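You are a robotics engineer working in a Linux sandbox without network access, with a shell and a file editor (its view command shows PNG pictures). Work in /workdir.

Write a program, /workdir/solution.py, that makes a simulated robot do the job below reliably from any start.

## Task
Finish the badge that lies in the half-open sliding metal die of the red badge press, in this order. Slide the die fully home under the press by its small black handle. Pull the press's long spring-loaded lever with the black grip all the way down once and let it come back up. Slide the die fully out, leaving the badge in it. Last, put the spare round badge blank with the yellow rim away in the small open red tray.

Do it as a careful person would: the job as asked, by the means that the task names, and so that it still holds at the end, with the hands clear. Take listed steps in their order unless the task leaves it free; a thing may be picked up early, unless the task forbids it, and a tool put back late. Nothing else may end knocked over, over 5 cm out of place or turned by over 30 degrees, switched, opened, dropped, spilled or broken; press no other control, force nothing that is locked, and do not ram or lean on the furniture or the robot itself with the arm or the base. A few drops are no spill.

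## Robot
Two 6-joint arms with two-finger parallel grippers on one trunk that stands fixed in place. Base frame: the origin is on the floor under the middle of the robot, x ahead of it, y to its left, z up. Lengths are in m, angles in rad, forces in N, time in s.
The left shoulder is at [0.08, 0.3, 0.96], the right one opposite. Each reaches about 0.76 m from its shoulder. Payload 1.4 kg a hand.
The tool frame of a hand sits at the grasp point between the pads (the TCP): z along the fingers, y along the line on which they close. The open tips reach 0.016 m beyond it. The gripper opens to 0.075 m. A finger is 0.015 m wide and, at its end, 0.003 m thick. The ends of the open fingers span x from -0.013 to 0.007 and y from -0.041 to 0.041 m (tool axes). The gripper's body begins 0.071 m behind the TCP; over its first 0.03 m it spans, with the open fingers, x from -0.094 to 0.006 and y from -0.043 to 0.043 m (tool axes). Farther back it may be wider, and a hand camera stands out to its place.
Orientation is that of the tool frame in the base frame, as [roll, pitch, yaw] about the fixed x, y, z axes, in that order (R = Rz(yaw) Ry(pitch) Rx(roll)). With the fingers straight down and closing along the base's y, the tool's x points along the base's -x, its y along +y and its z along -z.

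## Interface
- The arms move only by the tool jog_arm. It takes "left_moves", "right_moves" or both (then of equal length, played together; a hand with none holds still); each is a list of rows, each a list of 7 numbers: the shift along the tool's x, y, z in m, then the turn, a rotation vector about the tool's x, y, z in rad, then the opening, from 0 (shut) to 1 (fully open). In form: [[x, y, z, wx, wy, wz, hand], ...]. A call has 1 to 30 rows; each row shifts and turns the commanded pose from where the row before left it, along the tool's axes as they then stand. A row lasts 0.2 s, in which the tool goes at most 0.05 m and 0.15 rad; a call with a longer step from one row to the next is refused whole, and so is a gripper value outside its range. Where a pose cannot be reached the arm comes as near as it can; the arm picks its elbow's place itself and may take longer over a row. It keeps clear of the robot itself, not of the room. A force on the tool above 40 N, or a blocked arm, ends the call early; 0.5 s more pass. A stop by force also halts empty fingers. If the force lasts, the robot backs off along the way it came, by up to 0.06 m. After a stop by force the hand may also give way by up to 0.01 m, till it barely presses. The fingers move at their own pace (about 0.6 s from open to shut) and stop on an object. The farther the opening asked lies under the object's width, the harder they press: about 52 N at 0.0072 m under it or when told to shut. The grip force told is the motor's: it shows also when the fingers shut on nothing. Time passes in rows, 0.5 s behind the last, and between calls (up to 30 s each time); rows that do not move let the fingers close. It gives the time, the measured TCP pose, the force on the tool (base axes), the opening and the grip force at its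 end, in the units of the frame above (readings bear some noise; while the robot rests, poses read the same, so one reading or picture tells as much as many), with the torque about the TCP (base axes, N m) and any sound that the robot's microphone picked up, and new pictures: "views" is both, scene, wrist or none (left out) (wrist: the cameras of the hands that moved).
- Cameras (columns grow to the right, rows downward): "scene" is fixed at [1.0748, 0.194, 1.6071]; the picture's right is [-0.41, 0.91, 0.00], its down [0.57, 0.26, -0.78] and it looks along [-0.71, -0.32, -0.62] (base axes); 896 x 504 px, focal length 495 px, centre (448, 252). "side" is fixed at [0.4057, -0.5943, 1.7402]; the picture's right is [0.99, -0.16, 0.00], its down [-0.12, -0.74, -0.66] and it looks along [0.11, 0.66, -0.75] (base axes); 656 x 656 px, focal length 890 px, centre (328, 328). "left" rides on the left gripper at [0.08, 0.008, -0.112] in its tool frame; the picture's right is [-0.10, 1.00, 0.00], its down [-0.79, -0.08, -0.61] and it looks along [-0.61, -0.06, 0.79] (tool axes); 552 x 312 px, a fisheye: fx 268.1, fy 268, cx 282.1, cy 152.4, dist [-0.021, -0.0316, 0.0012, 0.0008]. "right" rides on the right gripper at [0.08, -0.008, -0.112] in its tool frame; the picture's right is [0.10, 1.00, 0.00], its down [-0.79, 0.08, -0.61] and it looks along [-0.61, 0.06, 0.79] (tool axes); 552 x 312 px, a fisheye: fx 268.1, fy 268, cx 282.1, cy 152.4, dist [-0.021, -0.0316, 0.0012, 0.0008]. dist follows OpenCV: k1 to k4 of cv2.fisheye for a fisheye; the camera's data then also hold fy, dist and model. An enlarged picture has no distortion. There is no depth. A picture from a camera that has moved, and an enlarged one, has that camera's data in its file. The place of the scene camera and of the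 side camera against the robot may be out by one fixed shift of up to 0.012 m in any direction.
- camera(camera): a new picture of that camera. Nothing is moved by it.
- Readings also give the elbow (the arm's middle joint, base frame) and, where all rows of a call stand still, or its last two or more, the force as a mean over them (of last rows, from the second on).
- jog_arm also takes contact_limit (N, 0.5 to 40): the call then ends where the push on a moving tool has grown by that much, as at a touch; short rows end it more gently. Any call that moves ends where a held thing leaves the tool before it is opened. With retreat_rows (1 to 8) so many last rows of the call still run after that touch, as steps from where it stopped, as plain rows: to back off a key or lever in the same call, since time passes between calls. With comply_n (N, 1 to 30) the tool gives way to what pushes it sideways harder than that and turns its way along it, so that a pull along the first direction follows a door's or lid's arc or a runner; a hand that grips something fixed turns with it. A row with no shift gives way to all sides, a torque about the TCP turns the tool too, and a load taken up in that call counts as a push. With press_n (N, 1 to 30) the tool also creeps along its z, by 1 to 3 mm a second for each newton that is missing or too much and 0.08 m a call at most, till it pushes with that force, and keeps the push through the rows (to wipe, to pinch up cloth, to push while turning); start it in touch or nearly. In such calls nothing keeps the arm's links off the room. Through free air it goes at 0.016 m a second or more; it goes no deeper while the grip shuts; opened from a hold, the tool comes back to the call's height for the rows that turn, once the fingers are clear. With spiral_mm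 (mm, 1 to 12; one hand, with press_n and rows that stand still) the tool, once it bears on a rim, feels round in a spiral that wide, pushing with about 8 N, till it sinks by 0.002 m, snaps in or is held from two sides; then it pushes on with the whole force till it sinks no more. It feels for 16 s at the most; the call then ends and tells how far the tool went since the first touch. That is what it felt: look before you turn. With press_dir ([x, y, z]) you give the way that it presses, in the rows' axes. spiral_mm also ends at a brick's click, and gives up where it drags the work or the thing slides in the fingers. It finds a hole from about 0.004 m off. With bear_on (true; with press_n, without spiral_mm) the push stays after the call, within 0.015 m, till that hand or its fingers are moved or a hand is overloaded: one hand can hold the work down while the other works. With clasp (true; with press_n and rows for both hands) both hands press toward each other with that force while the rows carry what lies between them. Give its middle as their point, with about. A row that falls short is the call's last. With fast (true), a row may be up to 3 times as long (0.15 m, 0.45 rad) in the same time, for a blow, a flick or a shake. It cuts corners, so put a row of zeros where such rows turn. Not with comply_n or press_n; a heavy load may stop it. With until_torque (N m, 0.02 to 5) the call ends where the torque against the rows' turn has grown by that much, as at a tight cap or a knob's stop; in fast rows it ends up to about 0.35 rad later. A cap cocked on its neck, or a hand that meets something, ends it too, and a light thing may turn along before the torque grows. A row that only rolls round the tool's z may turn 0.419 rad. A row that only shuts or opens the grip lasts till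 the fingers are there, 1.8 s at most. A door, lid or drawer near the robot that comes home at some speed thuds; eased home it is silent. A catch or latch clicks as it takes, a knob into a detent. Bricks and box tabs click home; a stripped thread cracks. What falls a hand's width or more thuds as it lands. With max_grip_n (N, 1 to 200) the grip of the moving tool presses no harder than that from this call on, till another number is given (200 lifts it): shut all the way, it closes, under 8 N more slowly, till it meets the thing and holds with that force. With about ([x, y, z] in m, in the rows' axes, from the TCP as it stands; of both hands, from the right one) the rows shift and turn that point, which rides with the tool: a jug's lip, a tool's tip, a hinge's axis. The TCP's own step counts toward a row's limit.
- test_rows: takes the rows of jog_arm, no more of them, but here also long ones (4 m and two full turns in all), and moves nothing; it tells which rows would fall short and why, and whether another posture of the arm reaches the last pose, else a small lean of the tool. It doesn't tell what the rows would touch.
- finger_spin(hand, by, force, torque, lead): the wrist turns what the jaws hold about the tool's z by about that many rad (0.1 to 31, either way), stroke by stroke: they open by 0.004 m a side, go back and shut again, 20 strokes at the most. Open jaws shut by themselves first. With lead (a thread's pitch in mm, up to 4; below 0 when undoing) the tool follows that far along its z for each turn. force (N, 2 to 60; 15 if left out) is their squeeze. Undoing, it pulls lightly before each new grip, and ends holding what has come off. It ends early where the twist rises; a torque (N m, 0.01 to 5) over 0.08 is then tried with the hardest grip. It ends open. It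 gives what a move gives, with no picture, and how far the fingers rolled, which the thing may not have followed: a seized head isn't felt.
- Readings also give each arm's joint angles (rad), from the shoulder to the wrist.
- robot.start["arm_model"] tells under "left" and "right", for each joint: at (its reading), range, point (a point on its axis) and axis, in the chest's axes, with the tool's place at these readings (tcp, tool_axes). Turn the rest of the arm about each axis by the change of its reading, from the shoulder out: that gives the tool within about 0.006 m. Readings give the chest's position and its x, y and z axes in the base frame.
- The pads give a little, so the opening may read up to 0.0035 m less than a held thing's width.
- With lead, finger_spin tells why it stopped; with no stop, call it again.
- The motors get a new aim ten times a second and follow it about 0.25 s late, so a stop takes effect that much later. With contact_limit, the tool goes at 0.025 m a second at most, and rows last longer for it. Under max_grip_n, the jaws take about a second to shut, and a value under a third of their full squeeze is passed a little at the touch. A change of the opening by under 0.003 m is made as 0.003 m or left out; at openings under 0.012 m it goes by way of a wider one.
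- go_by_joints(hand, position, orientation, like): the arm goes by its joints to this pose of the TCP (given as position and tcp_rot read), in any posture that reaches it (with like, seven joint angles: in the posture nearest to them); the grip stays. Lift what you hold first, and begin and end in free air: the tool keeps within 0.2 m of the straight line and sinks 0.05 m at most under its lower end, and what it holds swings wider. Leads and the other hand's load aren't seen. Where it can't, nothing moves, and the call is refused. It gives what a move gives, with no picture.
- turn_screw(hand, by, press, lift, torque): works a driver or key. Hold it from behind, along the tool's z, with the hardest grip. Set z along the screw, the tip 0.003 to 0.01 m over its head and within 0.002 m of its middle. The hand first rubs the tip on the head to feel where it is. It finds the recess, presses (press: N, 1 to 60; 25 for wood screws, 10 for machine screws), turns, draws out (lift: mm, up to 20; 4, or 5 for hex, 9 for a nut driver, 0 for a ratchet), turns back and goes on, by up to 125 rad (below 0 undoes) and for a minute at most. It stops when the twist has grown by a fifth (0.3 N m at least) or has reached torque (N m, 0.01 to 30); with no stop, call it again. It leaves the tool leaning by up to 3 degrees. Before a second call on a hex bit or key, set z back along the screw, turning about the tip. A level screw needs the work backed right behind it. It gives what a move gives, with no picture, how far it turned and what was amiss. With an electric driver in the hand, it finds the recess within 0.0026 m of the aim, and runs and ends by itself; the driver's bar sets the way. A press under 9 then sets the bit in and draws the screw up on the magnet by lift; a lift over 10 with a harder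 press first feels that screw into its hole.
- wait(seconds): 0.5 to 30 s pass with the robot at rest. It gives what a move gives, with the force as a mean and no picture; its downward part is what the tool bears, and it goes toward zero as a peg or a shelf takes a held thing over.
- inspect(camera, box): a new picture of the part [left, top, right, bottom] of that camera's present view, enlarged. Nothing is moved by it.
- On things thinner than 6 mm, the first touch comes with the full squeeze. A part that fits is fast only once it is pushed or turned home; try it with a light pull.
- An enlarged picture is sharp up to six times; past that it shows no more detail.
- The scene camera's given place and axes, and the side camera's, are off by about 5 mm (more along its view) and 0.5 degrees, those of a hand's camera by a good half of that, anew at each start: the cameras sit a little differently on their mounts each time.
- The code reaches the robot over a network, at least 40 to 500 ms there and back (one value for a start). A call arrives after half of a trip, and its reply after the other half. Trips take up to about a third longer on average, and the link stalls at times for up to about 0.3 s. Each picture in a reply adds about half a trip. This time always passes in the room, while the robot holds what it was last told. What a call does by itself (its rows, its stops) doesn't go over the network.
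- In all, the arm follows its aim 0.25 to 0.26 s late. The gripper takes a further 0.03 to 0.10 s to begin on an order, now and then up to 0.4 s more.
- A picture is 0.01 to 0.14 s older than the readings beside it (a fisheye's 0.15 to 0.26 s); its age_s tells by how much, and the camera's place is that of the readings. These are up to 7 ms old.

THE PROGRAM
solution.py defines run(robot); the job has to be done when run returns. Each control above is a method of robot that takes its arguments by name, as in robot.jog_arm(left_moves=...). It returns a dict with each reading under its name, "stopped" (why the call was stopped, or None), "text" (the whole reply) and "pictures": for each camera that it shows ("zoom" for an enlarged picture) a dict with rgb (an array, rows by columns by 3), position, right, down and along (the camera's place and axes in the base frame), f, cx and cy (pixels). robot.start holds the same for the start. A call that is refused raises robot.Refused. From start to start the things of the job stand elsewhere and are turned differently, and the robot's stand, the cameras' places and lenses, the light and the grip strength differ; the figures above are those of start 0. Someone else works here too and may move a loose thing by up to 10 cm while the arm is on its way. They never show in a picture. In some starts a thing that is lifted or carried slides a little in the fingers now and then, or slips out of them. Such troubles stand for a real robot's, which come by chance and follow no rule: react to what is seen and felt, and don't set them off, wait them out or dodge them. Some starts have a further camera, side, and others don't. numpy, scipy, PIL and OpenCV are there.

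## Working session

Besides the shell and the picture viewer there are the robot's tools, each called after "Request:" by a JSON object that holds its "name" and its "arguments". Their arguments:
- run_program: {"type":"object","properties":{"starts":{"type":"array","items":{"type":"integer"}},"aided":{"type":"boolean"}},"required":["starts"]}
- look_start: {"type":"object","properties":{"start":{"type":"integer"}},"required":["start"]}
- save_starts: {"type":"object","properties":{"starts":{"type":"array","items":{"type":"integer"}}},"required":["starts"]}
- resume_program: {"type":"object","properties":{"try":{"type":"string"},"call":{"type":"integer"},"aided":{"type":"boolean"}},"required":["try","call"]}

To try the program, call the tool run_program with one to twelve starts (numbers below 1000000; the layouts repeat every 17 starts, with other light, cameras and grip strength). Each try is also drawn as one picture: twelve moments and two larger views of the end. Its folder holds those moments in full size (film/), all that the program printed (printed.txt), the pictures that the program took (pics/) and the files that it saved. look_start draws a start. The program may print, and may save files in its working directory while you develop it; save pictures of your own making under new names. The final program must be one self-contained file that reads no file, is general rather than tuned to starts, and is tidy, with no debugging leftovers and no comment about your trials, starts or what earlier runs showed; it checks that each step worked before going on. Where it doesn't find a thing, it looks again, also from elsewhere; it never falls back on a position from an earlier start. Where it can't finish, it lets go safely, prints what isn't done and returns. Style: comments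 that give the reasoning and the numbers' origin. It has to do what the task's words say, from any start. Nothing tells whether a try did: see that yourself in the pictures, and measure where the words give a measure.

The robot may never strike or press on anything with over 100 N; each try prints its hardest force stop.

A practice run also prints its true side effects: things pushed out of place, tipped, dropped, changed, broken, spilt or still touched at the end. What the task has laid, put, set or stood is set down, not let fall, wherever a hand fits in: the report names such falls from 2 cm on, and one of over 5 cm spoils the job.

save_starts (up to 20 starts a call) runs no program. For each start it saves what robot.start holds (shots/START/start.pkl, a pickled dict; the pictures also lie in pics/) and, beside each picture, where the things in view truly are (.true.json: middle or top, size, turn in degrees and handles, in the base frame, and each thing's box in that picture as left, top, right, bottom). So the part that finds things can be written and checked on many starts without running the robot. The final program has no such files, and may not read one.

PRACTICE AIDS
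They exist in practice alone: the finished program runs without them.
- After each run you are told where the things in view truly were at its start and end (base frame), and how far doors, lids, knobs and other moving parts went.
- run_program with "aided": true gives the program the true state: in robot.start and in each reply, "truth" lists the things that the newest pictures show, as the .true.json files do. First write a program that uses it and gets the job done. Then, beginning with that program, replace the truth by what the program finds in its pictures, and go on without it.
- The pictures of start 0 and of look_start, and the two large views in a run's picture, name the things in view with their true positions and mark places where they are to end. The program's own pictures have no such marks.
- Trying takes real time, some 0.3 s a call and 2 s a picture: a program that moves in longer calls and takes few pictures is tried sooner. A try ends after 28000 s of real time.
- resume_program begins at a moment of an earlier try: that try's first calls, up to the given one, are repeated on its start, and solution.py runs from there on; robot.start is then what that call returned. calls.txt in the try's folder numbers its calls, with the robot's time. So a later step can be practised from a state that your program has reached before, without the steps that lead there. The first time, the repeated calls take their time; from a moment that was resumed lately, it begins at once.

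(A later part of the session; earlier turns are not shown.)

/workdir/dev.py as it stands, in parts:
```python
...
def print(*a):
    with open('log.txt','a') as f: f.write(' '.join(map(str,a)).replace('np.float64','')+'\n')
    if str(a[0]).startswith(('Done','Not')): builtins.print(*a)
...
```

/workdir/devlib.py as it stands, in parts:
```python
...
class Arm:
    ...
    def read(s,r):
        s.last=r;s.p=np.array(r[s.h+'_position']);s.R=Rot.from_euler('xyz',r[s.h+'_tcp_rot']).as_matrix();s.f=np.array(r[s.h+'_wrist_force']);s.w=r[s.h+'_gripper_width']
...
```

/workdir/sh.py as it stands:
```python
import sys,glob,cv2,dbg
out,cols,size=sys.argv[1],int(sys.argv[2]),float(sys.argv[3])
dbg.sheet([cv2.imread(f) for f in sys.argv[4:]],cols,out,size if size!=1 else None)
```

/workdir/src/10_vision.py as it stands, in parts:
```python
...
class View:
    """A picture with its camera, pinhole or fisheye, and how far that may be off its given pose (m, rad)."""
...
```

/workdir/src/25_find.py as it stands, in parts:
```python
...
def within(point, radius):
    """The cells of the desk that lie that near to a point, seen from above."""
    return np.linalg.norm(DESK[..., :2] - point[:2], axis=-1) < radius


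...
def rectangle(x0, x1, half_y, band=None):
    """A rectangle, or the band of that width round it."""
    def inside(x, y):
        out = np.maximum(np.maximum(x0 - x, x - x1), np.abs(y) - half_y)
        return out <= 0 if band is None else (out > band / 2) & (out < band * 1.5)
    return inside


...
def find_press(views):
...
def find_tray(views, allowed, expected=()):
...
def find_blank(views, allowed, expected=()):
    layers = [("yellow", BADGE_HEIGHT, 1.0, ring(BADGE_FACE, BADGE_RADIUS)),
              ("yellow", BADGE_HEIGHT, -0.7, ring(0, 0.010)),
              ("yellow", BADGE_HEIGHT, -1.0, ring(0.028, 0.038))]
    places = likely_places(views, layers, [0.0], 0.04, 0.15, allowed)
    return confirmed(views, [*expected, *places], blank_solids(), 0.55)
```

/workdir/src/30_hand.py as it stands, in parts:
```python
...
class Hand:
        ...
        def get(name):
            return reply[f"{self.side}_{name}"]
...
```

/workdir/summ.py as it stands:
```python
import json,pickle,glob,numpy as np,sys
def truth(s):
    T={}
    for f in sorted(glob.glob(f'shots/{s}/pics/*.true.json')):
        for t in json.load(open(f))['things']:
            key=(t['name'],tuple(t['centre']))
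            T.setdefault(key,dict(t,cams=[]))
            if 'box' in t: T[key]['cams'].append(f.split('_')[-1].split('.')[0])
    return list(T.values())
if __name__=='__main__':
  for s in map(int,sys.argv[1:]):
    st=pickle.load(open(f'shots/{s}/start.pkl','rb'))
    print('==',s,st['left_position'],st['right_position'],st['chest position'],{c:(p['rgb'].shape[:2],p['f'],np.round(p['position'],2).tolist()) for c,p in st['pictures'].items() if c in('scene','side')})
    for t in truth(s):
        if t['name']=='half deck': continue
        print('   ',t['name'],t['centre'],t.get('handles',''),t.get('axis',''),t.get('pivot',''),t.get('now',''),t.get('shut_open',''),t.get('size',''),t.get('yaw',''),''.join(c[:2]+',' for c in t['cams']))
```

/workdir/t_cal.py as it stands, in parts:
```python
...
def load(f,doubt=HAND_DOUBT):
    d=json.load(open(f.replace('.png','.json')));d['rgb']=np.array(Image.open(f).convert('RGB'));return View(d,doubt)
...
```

```bash
cd /workdir && cut -c1-900 runs/013_start61/log.txt | head -90
```

```text
taken
t: 100.9
left_position: [0.2847, 0.2061, 0.7979]
left_tcp_rot: [3.14, 0.4, 2.717]
left_wrist_force: [-0.2, 0.7, 1.4]
left_mean force: [0.04, 0.36, 2.28]
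left_ft_torque: [0.03, 0.04, -0.03]
left_gripper_width: 0.064
left_grip_force: 0.1
left_joint angles: [0.394, 0.007, 0.0, 2.642, 0.091, 1.56, -0.028]
left_elbow: [0.0799, 0.292, 1.2239]
right_position: [0.3943, -0.3003, 0.8849]
right_tcp_rot: [-3.136, -0.002, -3.138]
right_wrist_force: [-4.8, 1.5, -0.3]
right_mean force: [-3.96, 0.58, -0.55]
right_ft_torque: [0.0, -0.03, -0.02]
right_gripper_width: 0.075
right_grip_force: 0.2
right_joint angles: [0.002, 0.459, 0.0, 1.639, 1.045, 1.576, -0.002]
right_elbow: [0.197, -0.3001, 1.197]
chest position: [-0.0001, -0.0, 0.9601]
chest axes: [[1.0, 0.0, 0.0], [0.0, 1.0, 0.0], [0.0, 0.0, 1.0]]
TEST every row is in reach
t: 101.9
left_position: [0.2861, 0.2054, 0.7916]
left_tcp_rot: [3.14, 0.398, 2.717]
left_wrist_force: [-0.2, 0.2, 1.5]
left_ft_torque: [0.0, 0.04, -0.02]
left_gripper_width: 0.064
left_grip_force: 0.1
left_joint angles: [0.394, 0.042, 0.0, 2.644, 0.058, 1.56, -0.028]
left_elbow: [0.0879, 0.288, 1.2239]
right_position: [0.3944, -0.3003, 0.8849]
right_tcp_rot: [-3.136, -0.002, -3.138]
right_wrist_force: [-3.9, 0.1, -0.4]
right_ft_torque: [0.04, 0.01, -0.01]
right_gripper_width: 0.075
right_grip_force: 0.0
right_joint angles: [0.002, 0.459, 0.0, 1.639, 1.045, 1.576, -0.002]
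right_elbow: [0.197, -0.3001, 1.197]
left joints allow a turn about the tool's z of: [1.745, 0.0]
chest position: [-0.0001, -0.0, 0.9601]
chest axes: [[1.0, 0.0, 0.0], [0.0, 1.0, 0.0], [0.0, 0.0, 1.0]]
{'stopped': None, 't': 101.9, 'left_position': [0.2861, 0.2054, 0.7916], 'left_tcp_rot': [3.14, 0.398, 2.717], 'left_wrist_force': [-0.2, 0.2, 1.5], 'left_ft_torque': [0.0, 0.04, -0.02], 'left_gripper_width': 0.064, 'left_grip_force': 0.1, 'left_joint angles': [0.394, 0.042, 0.0, 2.644, 0.058, 1.56, -0.028], 'left_elbow': [0.0879, 0.288, 1.2239], "left joints allow a turn about the tool's z of": [1.745, 0.0], 'chest position': [-0.0001, -0.0, 0.9601], 'chest axes': [[1.0, 0.0, 0.0], [0.0, 1.0, 0.0], [0.0, 0.0, 1.0]]}
TEST left hand would fall short: row 1 (row 1: the arm would meet the robot's body; short by 0.007 m and 0.0 rad; no clear posture reaches the last pose from here; it does with the tool turned by [-0.227, 0.105, -0.105] rad about the base axes)
t: 102.7
left_position: [0.2861, 0.2054, 0.7916]
left_tcp_rot: [3.14, 0.398, 2.717]
left_wrist_force: [0.4, 0.3, 2.5]
left_ft_torque: [0.02, 0.02, -0.03]
left_gripper_width: 0.064
left_grip_force: 0.0
left_joint angles: [0.394, 0.042, 0.0, 2.644, 0.058, 1.56, -0.028]
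left_elbow: [0.0879, 0.288, 1.2239]
left hand out of reach, approached as far as the arm can: row 1 (row 1: the arm would meet the robot's body; short by 0.007 m and 0.0 rad)
right_position: [0.3944, -0.3003, 0.8849]
right_tcp_rot: [-3.136, -0.002, -3.138]
right_wrist_force: [-4.6, 0.1, 0.3]
right_ft_torque: [0.04, 0.0, -0.04]
right_gripper_width: 0.075
right_grip_force: 0.0
right_joint angles: [0.002, 0.459, 0.0, 1.639, 1.045, 1.576, -0.002]
right_elbow: [0.197, -0.3001, 1.197]
left joints allow a turn about the tool's z of: [1.745, 0.0]
chest position: [-0.0001, -0.0, 0.9601]
chest axes: [[1.0, 0.0, 0.0], [0.0, 1.0, 0.0], [0.0, 0.0, 1.0]]
{'stopped': None, 't': 102.7, 'left_position': [0.2861, 0.2054, 0.7916], 'left_tcp_rot': [3.14, 0.398, 2.717], 'left_wrist_force': [0.4, 0.3, 2.5], 'left_ft_torque': [0.02, 0.02, -0.03], 'left_gripper_width': 0.064, 'left_grip_force': 0.0, 'left_joint angles': [0.394, 0.042, 0.0, 2.644, 0.058, 1.56, -0.028], 'left_elbow': [0.0879, 0.288, 1.2239], 'left hand out of reach, approached as far as the arm can': "row 1 (row 1: the arm would meet the robot's body; short by 0.007 m and 0.0 rad)", "left joints allow a turn about the tool's z of": [1.745, 0.0], 'chest position': [-0.0001, -0.0, 0.9601], 'chest axes': [[1.0, 0.0, 0.0], [0.0, 1.0, 0.0], [0.0, 0.0, 1.0]]}
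TEST left hand would fall short: row 1 (row 1: the arm would meet the robot's body; short by 0.007 m and 0.0 rad; no clear posture reaches the last pose from here; it does with the tool turned by [-0.227, 0.105, -0.105] rad about the base axes)
t: 103.6
left_position: [0.2861, 0.2054, 0.7916]
left_tcp_rot: [3.14, 0.398, 2.717]
left_wrist_force: [0.3, 0.8, 1.5]
left_ft_torque: [-0.02, 0.05, -0.02]
left_gripper_width: 0.064
left_grip_force: 0.1
left_joint angles: [0.394, 0.042, 0.0, 2.644, 0.058, 1.56, -0.028]
left_elbow: [0.0879, 0.288, 1.2239]
left hand out of reach, approached as far as the arm can: row 1 (row 1: the arm would meet the robot's body; short by 0.007 m and 0.0 rad)
right_position: [0.3944, -0.3003, 0.8849]
right_tcp_rot: [-3.136, -0.002, -3.138]
right_wrist_force: [-4.2, 0.3, -0.7]
right_ft_torque: [0.05, -0.06, -0.03]
right_gripper_width: 0.075
right_grip_force: 0.0
right_joint angles: [0.002, 0.459, 0.0, 1.639, 1.045, 1.576, -0.002]
right_elbow: [0.197, -0.3001, 1.197]
left joints allow a turn about the tool's z of: [1.745, 0.0]
chest position: [-0.0001, -0.0, 0.9601]
chest axes: [[1.0, 0.0, 0.0], [0.0, 1.0, 0.0], [0.0, 0.0, 1.0]]
{'stopped': None, 't': 103.6, 'left_position': [0.2861, 0.2054, 0.7916], 'left_tcp_rot': [3.14, 0.398, 2.717], 'left_wrist_force': [0.3, 0.8, 1.5], 'left_ft_torque': [-0.02, 0.05, -0.02], 'left_gripper_width': 0.064, 'left_grip_force': 0.1, 'left_joint angles': [0.394, 0.042, 0.0, 2.644, 0.058, 1.56, -0.028], 'left_elbow': [0.0879, 0.288, 1.2239], 'left hand out of reach, approached as far as the arm can': "row 1 (row 1: the arm would meet the robot's body; short by 0.007 m and 0.0 rad)", "left joints allow a turn about the tool's z of": [1.745, 0.0], 'chest position': [-0.0001, -0.0, 0.9601], 'chest axes': [[1.0, 0.0, 0.0], [0.0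, 1.0, 0.0], [0.0, 0.0, 1.0]]}
```

```bash
cd /workdir && cat > t_lay.py <<'EOF'
import summ,numpy as np,glob
import matplotlib; matplotlib.use('Agg')
EOF
python3 -c "import matplotlib" 2>&1 | tail -1
cat > t_lay.py <<'EOF'
import summ,numpy as np,cv2
ims=[]
for s in range(17):
    T={}
    for k in (s,s+17,s+34):
        for t in summ.truth(k):
            key=(t['name'],t.get('yaw') if t['name']=='badge blank' else round(t['centre'][0],2),round(t['centre'][1],2))
            if k==s or True: T.setdefault(key,t)
    im=np.full((300,330,3),255,'u1')
    P=lambda p:(int(165-p[1]*260),int(290-p[0]*300+0))
    for t in summ.truth(s):
        c=t['centre'];sz=t.get('size') or [0.02,0.02,0.02];y=np.radians(t.get('yaw',0))
        if c[2]<0.7: continue
        R=np.array([[np.cos(y),-np.sin(y)],[np.sin(y),np.cos(y)]])
        pts=np.array([P(np.array(c[:2])+R@(np.array(q)*sz[:2])/2) for q in ((1,1),(1,-1),(-1,-1),(-1,1))])
        col={'badge tin':(0,0,255),'badge blank':(0,170,200)}.get(t['name'],(120,120,120))
        cv2.polylines(im,[pts],True,col,1)
    ram=[t for t in summ.truth(s) if t['name']=='press ram'][0]['centre'];y=np.radians(135);R=np.array([[np.cos(y),-np.sin(y)],[np.sin(y),np.cos(y)]])
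    cv2.polylines(im,[np.array([P(np.array(ram[:2])+R@q) for q in ((-.08,.065),(.14,.065),(.14,-.065),(-.08,-.065))])],True,(0,0,120),2)
    for sy in(.3,-.3): cv2.circle(im,P((.08,sy)),5,(0,0,0),-1)
    cv2.putText(im,str(s),(5,20),0,0.6,(0,0,0));cv2.rectangle(im,(0,0),(329,299),(0,0,0))
    ims.append(im)
ims.append(ims[0]*0)
cv2.imwrite('/tmp/lay.png',np.vstack([np.hstack(ims[i:i+6]) for i in (0,6,12)]))
print(sorted({t['name'] for s in range(17) for t in summ.truth(s)}))
EOF
python3 t_lay.py
```

```text
ModuleNotFoundError: No module named 'matplotlib'
['badge blank', 'badge die', 'badge press lever', 'badge tin', 'half deck', 'night drawer', 'press ram']
```

View /tmp/lay.png

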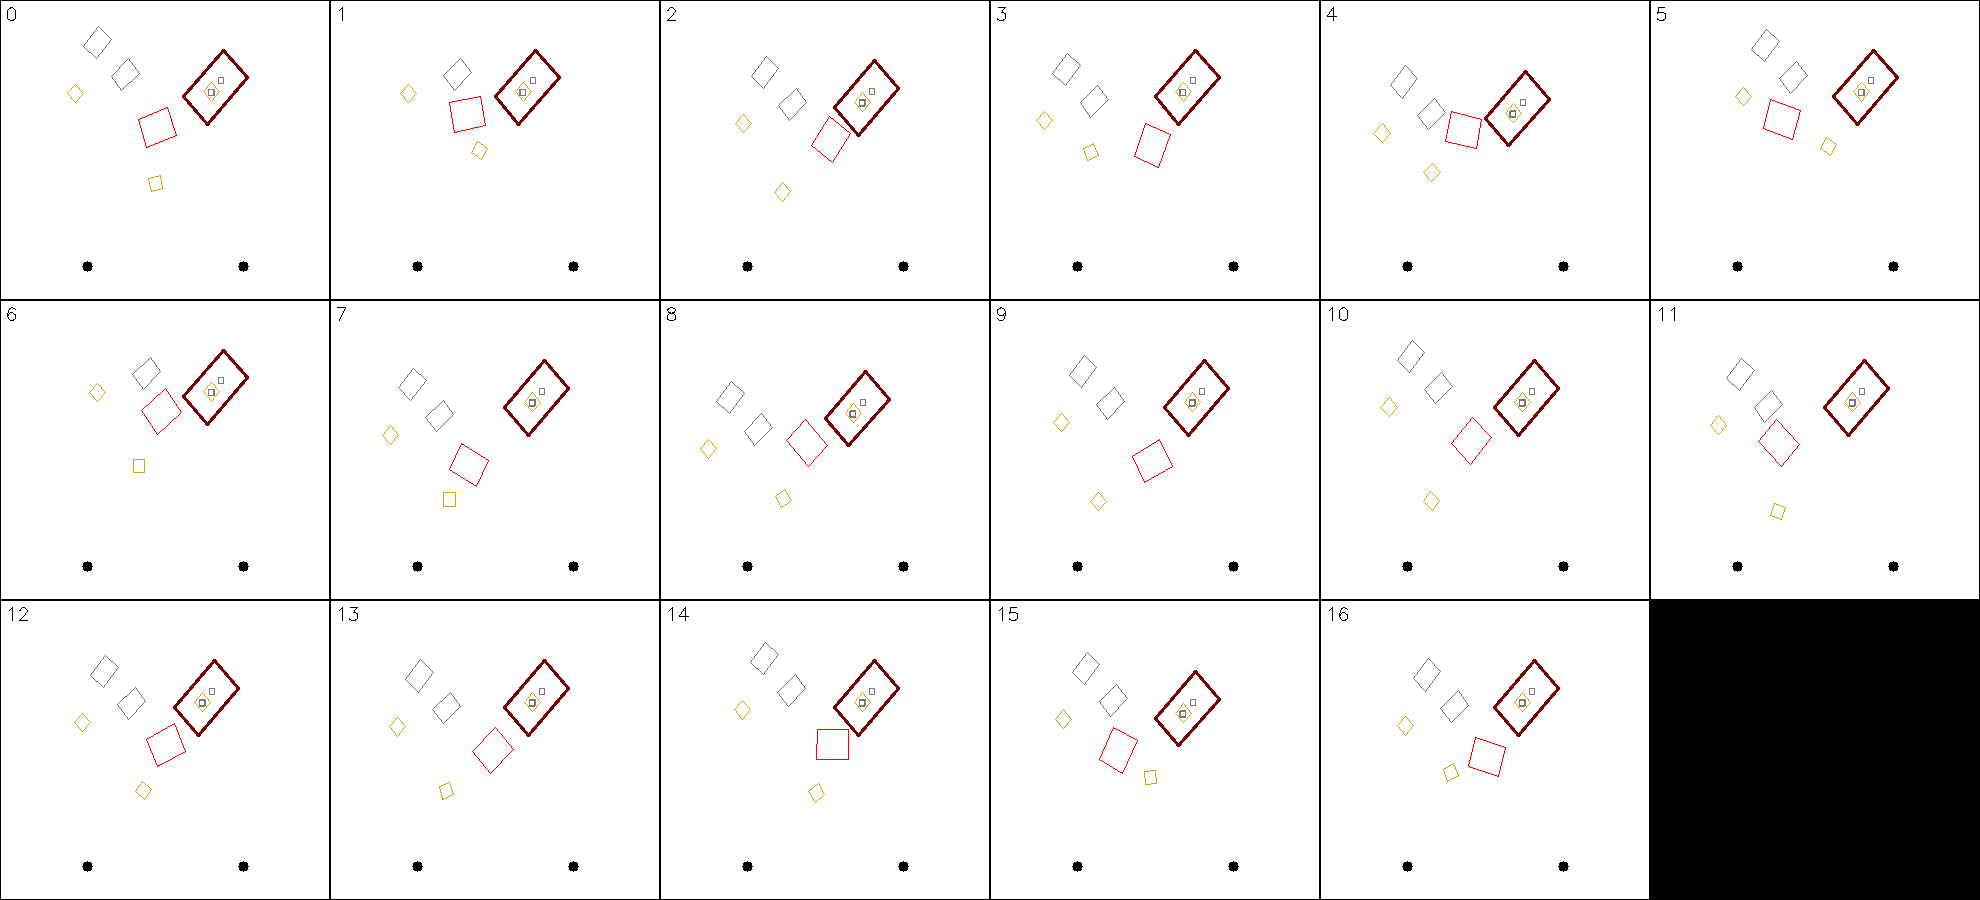

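```bash
cd /workdir && cat > t_one.py <<'EOF'
import glob,sys,pickle,time
exec(''.join(open(f).read() for f in sorted(glob.glob('src/[012]*.py'))))
import summ
np.set_printoptions(precision=3,suppress=True,linewidth=160)
for s,what in ((23,'P'),(26,'T'),(13,'B')):
    st=pickle.load(open(f'shots/{s}/start.pkl','rb'));T=summ.truth(s)
    V=[View(st['pictures']['scene'])]
    A=within(np.array([.08,.3]),.72)
    print(s,what,[(t['name'],t['centre']) for t in T if t['name'] in('press ram','badge tin','badge blank')])
    r={'P':lambda:find_press(V),'T':lambda:find_tray(V,A),'B':lambda:find_blank(V,A)}[what]()
    print(r and r.p)
EOF
python3 t_one.py; python3 sh.py /tmp/m.png 3 0.7 shots/23/pics/*scene.png shots/26/pics/*scene.png shots/13/pics/*scene.png
```

```text
23 P [('badge blank', [0.414, 0.1, 0.753]), ('badge tin', [0.595, 0.013, 0.765]), ('badge blank', [0.658, 0.261, 0.753]), ('badge blank', [0.661, -0.18, 0.784]), ('press ram', [0.697, -0.216, 0.828])]
   cand [ 0.952 -0.624] 45.0 [0.12]
   cand [ 0.852 -0.728] -135.0 [0.19]
   cand [ 0.724 -0.796] 45.0 [0.16]
None
26 T [('badge blank', [0.295, 0.218, 0.753]), ('badge tin', [0.429, 0.011, 0.765]), ('badge blank', [0.558, 0.361, 0.753]), ('badge blank', [0.626, -0.145, 0.784]), ('press ram', [0.661, -0.18, 0.828])]
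   cand [ 0.604 -0.124] 45.0 [0.71]
   cand [ 0.444 -0.024] 30.0 [0.35]
   cand [ 0.604 -0.124] 135.0 [0.46]
   cand [ 0.444 -0.024] 120.0 [0.44]
[ 0.608 -0.13   0.75 ]
13 B [('badge blank', [0.331, 0.187, 0.753]), ('badge tin', [0.466, 0.008, 0.765]), ('badge blank', [0.544, 0.375, 0.753]), ('badge blank', [0.626, -0.145, 0.784]), ('press ram', [0.661, -0.18, 0.828])]
   cand [0.316 0.18 ] 0.0 [0.48]
None
```

View /tmp/m.png

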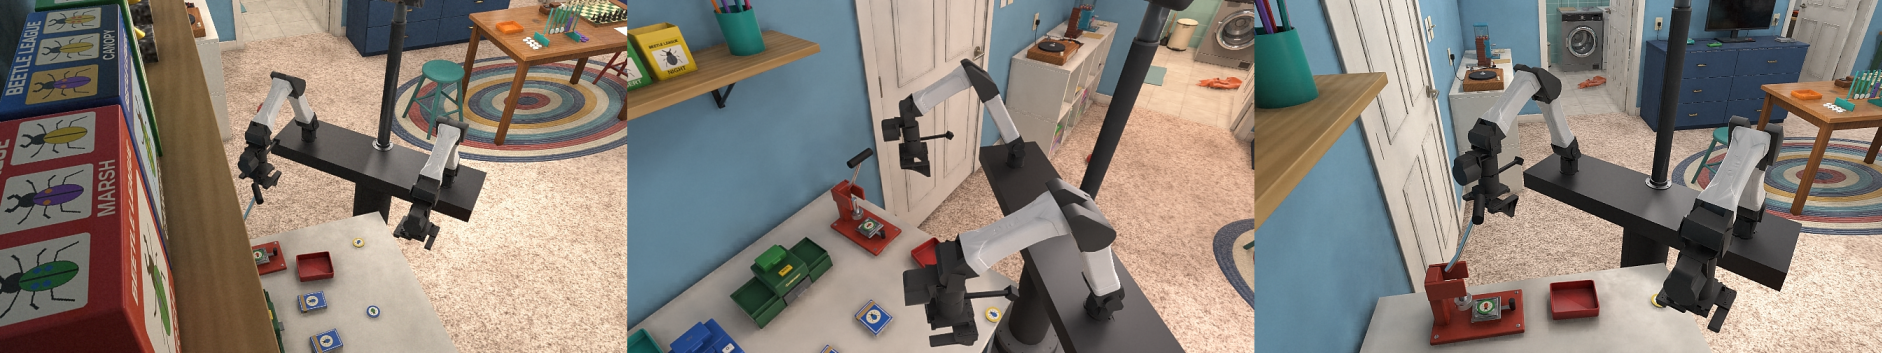

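```bash
cd /workdir && for d in runs/011_* runs/012_*; do echo -n "$d: "; grep '  swing' $d/log.txt | awk '{printf "%s(%s) ", $2,$4}'; echo; done; grep -h -B1 '  swing' runs/012_start57/log.txt | grep '^go' | cut -c1-140; for d in runs/011_* runs/012_*; do grep -E '^  look' $d/log.txt | awk '{printf "%s ", $2}'; echo; done
```

```text
runs/011_start51: 
runs/011_start52: 
runs/011_start53: 
runs/011_start54: 
runs/011_start55: 
runs/011_start56: 
runs/012_start57: 8.5(0.0) 18.5(0.003) 27.5(0.005) 36.9(0.009) 46.7(0.013) 56.2(0.017) 56.7(0.032) 57.0(0.047) 
runs/012_start58: 7.4(0.0) 17.5(0.007) 27.1(0.013) 36.9(0.018) 46.6(0.023) 55.6(0.026) 55.9(0.041) 56.2(0.056) 
runs/012_start59: 8.6(0.0) 18.7(0.003) 27.9(0.005) 37.2(0.007) 46.2(0.011) 54.7(0.016) 55.1(0.031) 55.7(0.046) 
runs/012_start60: 8.2(0.0) 18.3(0.004) 27.4(0.007) 37.1(0.011) 46.7(0.015) 56.2(0.019) 56.8(0.034) 57.1(0.049) 
runs/012_start61: 8.7(0.0) 18.5(0.003) 27.4(0.005) 37.2(0.009) 46.6(0.012) 56.3(0.016) 57.2(0.031) 57.5(0.046) 57.9(0.061) 
runs/012_start62: 8.4(0.0) 18.2(0.004) 27.5(0.007) 37.1(0.011) 46.9(0.015) 56.4(0.018) 56.9(0.033) 57.3(0.048) 
go         t 53.3 tcp [ 88.3  -0.9 307.2] lag [-3.  -0.9  2.5] [-0.1 -1.   0.3] F [-3.1 -2.7  1.6] w 0.0233 
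go         t 55.5 tcp [112.3  -1.5 286.4] lag [-3.8 -1.5  4.6] [-0.6 -0.4 -0.1] F [-4.6 -2.9  0.9] w 0.0233 
go         t 57.6 tcp [130.5  -1.5 264.2] lag [-5.  -1.5  8.4] [-0.4 -0.8 -0.6] F [-2.4 -3.1  2.3] w 0.0233 
go         t 59.8 tcp [145.6  -1.5 238.2] lag [-5.2 -1.5 13. ] [-1.1 -0.8 -0.7] F [-2.4 -3.7  2.5] w 0.0233 
go         t 62.0 tcp [156.1  -1.9 209. ] lag [-4.2 -1.9 17.2] [-2.  -0.4 -0.2] F [-0.2  1.9  4.9] w 0.0233 
go         t 64.2 tcp [161.7  -1.4 179.1] lag [-1.7 -1.4 21.3] [-2.7 -0.2  0.2] F [0.8 2.2 6.2] w 0.0233 
go         t 65.7 tcp [161.5  -1.8 177.7] lag [-3.1 -1.8 34.8] [-4.9  0.2  0.2] F [2.7 7.1 7.4] w 0.0233 
go         t 67.3 tcp [161.5  -1.8 176.8] lag [-4.3 -1.8 48.9] [-7.6  1.6 -0.1] F [3.1 9.7 9.4] w 0.0233 






0.0499 0.0501 0.0502 -0.0003 -0.0 -0.0002 -0.0002 0.0002 -0.0004 0.085 0.0848 
0.0494 0.0501 0.0501 -0.0001 0.0002 -0.0001 0.0002 0.0001 -0.0003 0.0851 0.0851 
0.05 0.0502 0.05 -0.0 0.0003 -0.0002 -0.0002 0.0004 -0.0001 0.0854 0.0853 
0.0498 0.0501 0.0502 -0.0001 0.0 -0.0004 -0.0006 -0.0001 -0.0004 0.0854 0.0851 
0.0494 0.0501 0.05 -0.0001 0.0003 -0.0001 -0.0 0.0002 -0.0003 0.0852 0.0852 
0.05 0.0501 0.0499 -0.0002 0.0001 -0.0005 -0.0003 0.0002 -0.0004 0.085 0.0849 grep: runs/011_start51/log.txt: No such file or directory
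grep: runs/011_start52/log.txt: No such file or directory
grep: runs/011_start53/log.txt: No such file or directory
grep: runs/011_start54/log.txt: No such file or directory
grep: runs/011_start55/log.txt: No such file or directory
grep: runs/011_start56/log.txt: No such file or directory
grep: runs/011_start51/log.txt: No such file or directory
grep: runs/011_start52/log.txt: No such file or directory
grep: runs/011_start53/log.txt: No such file or directory
grep: runs/011_start54/log.txt: No such file or directory
grep: runs/011_start55/log.txt: No such file or directory
grep: runs/011_start56/log.txt: No such file or directory
```

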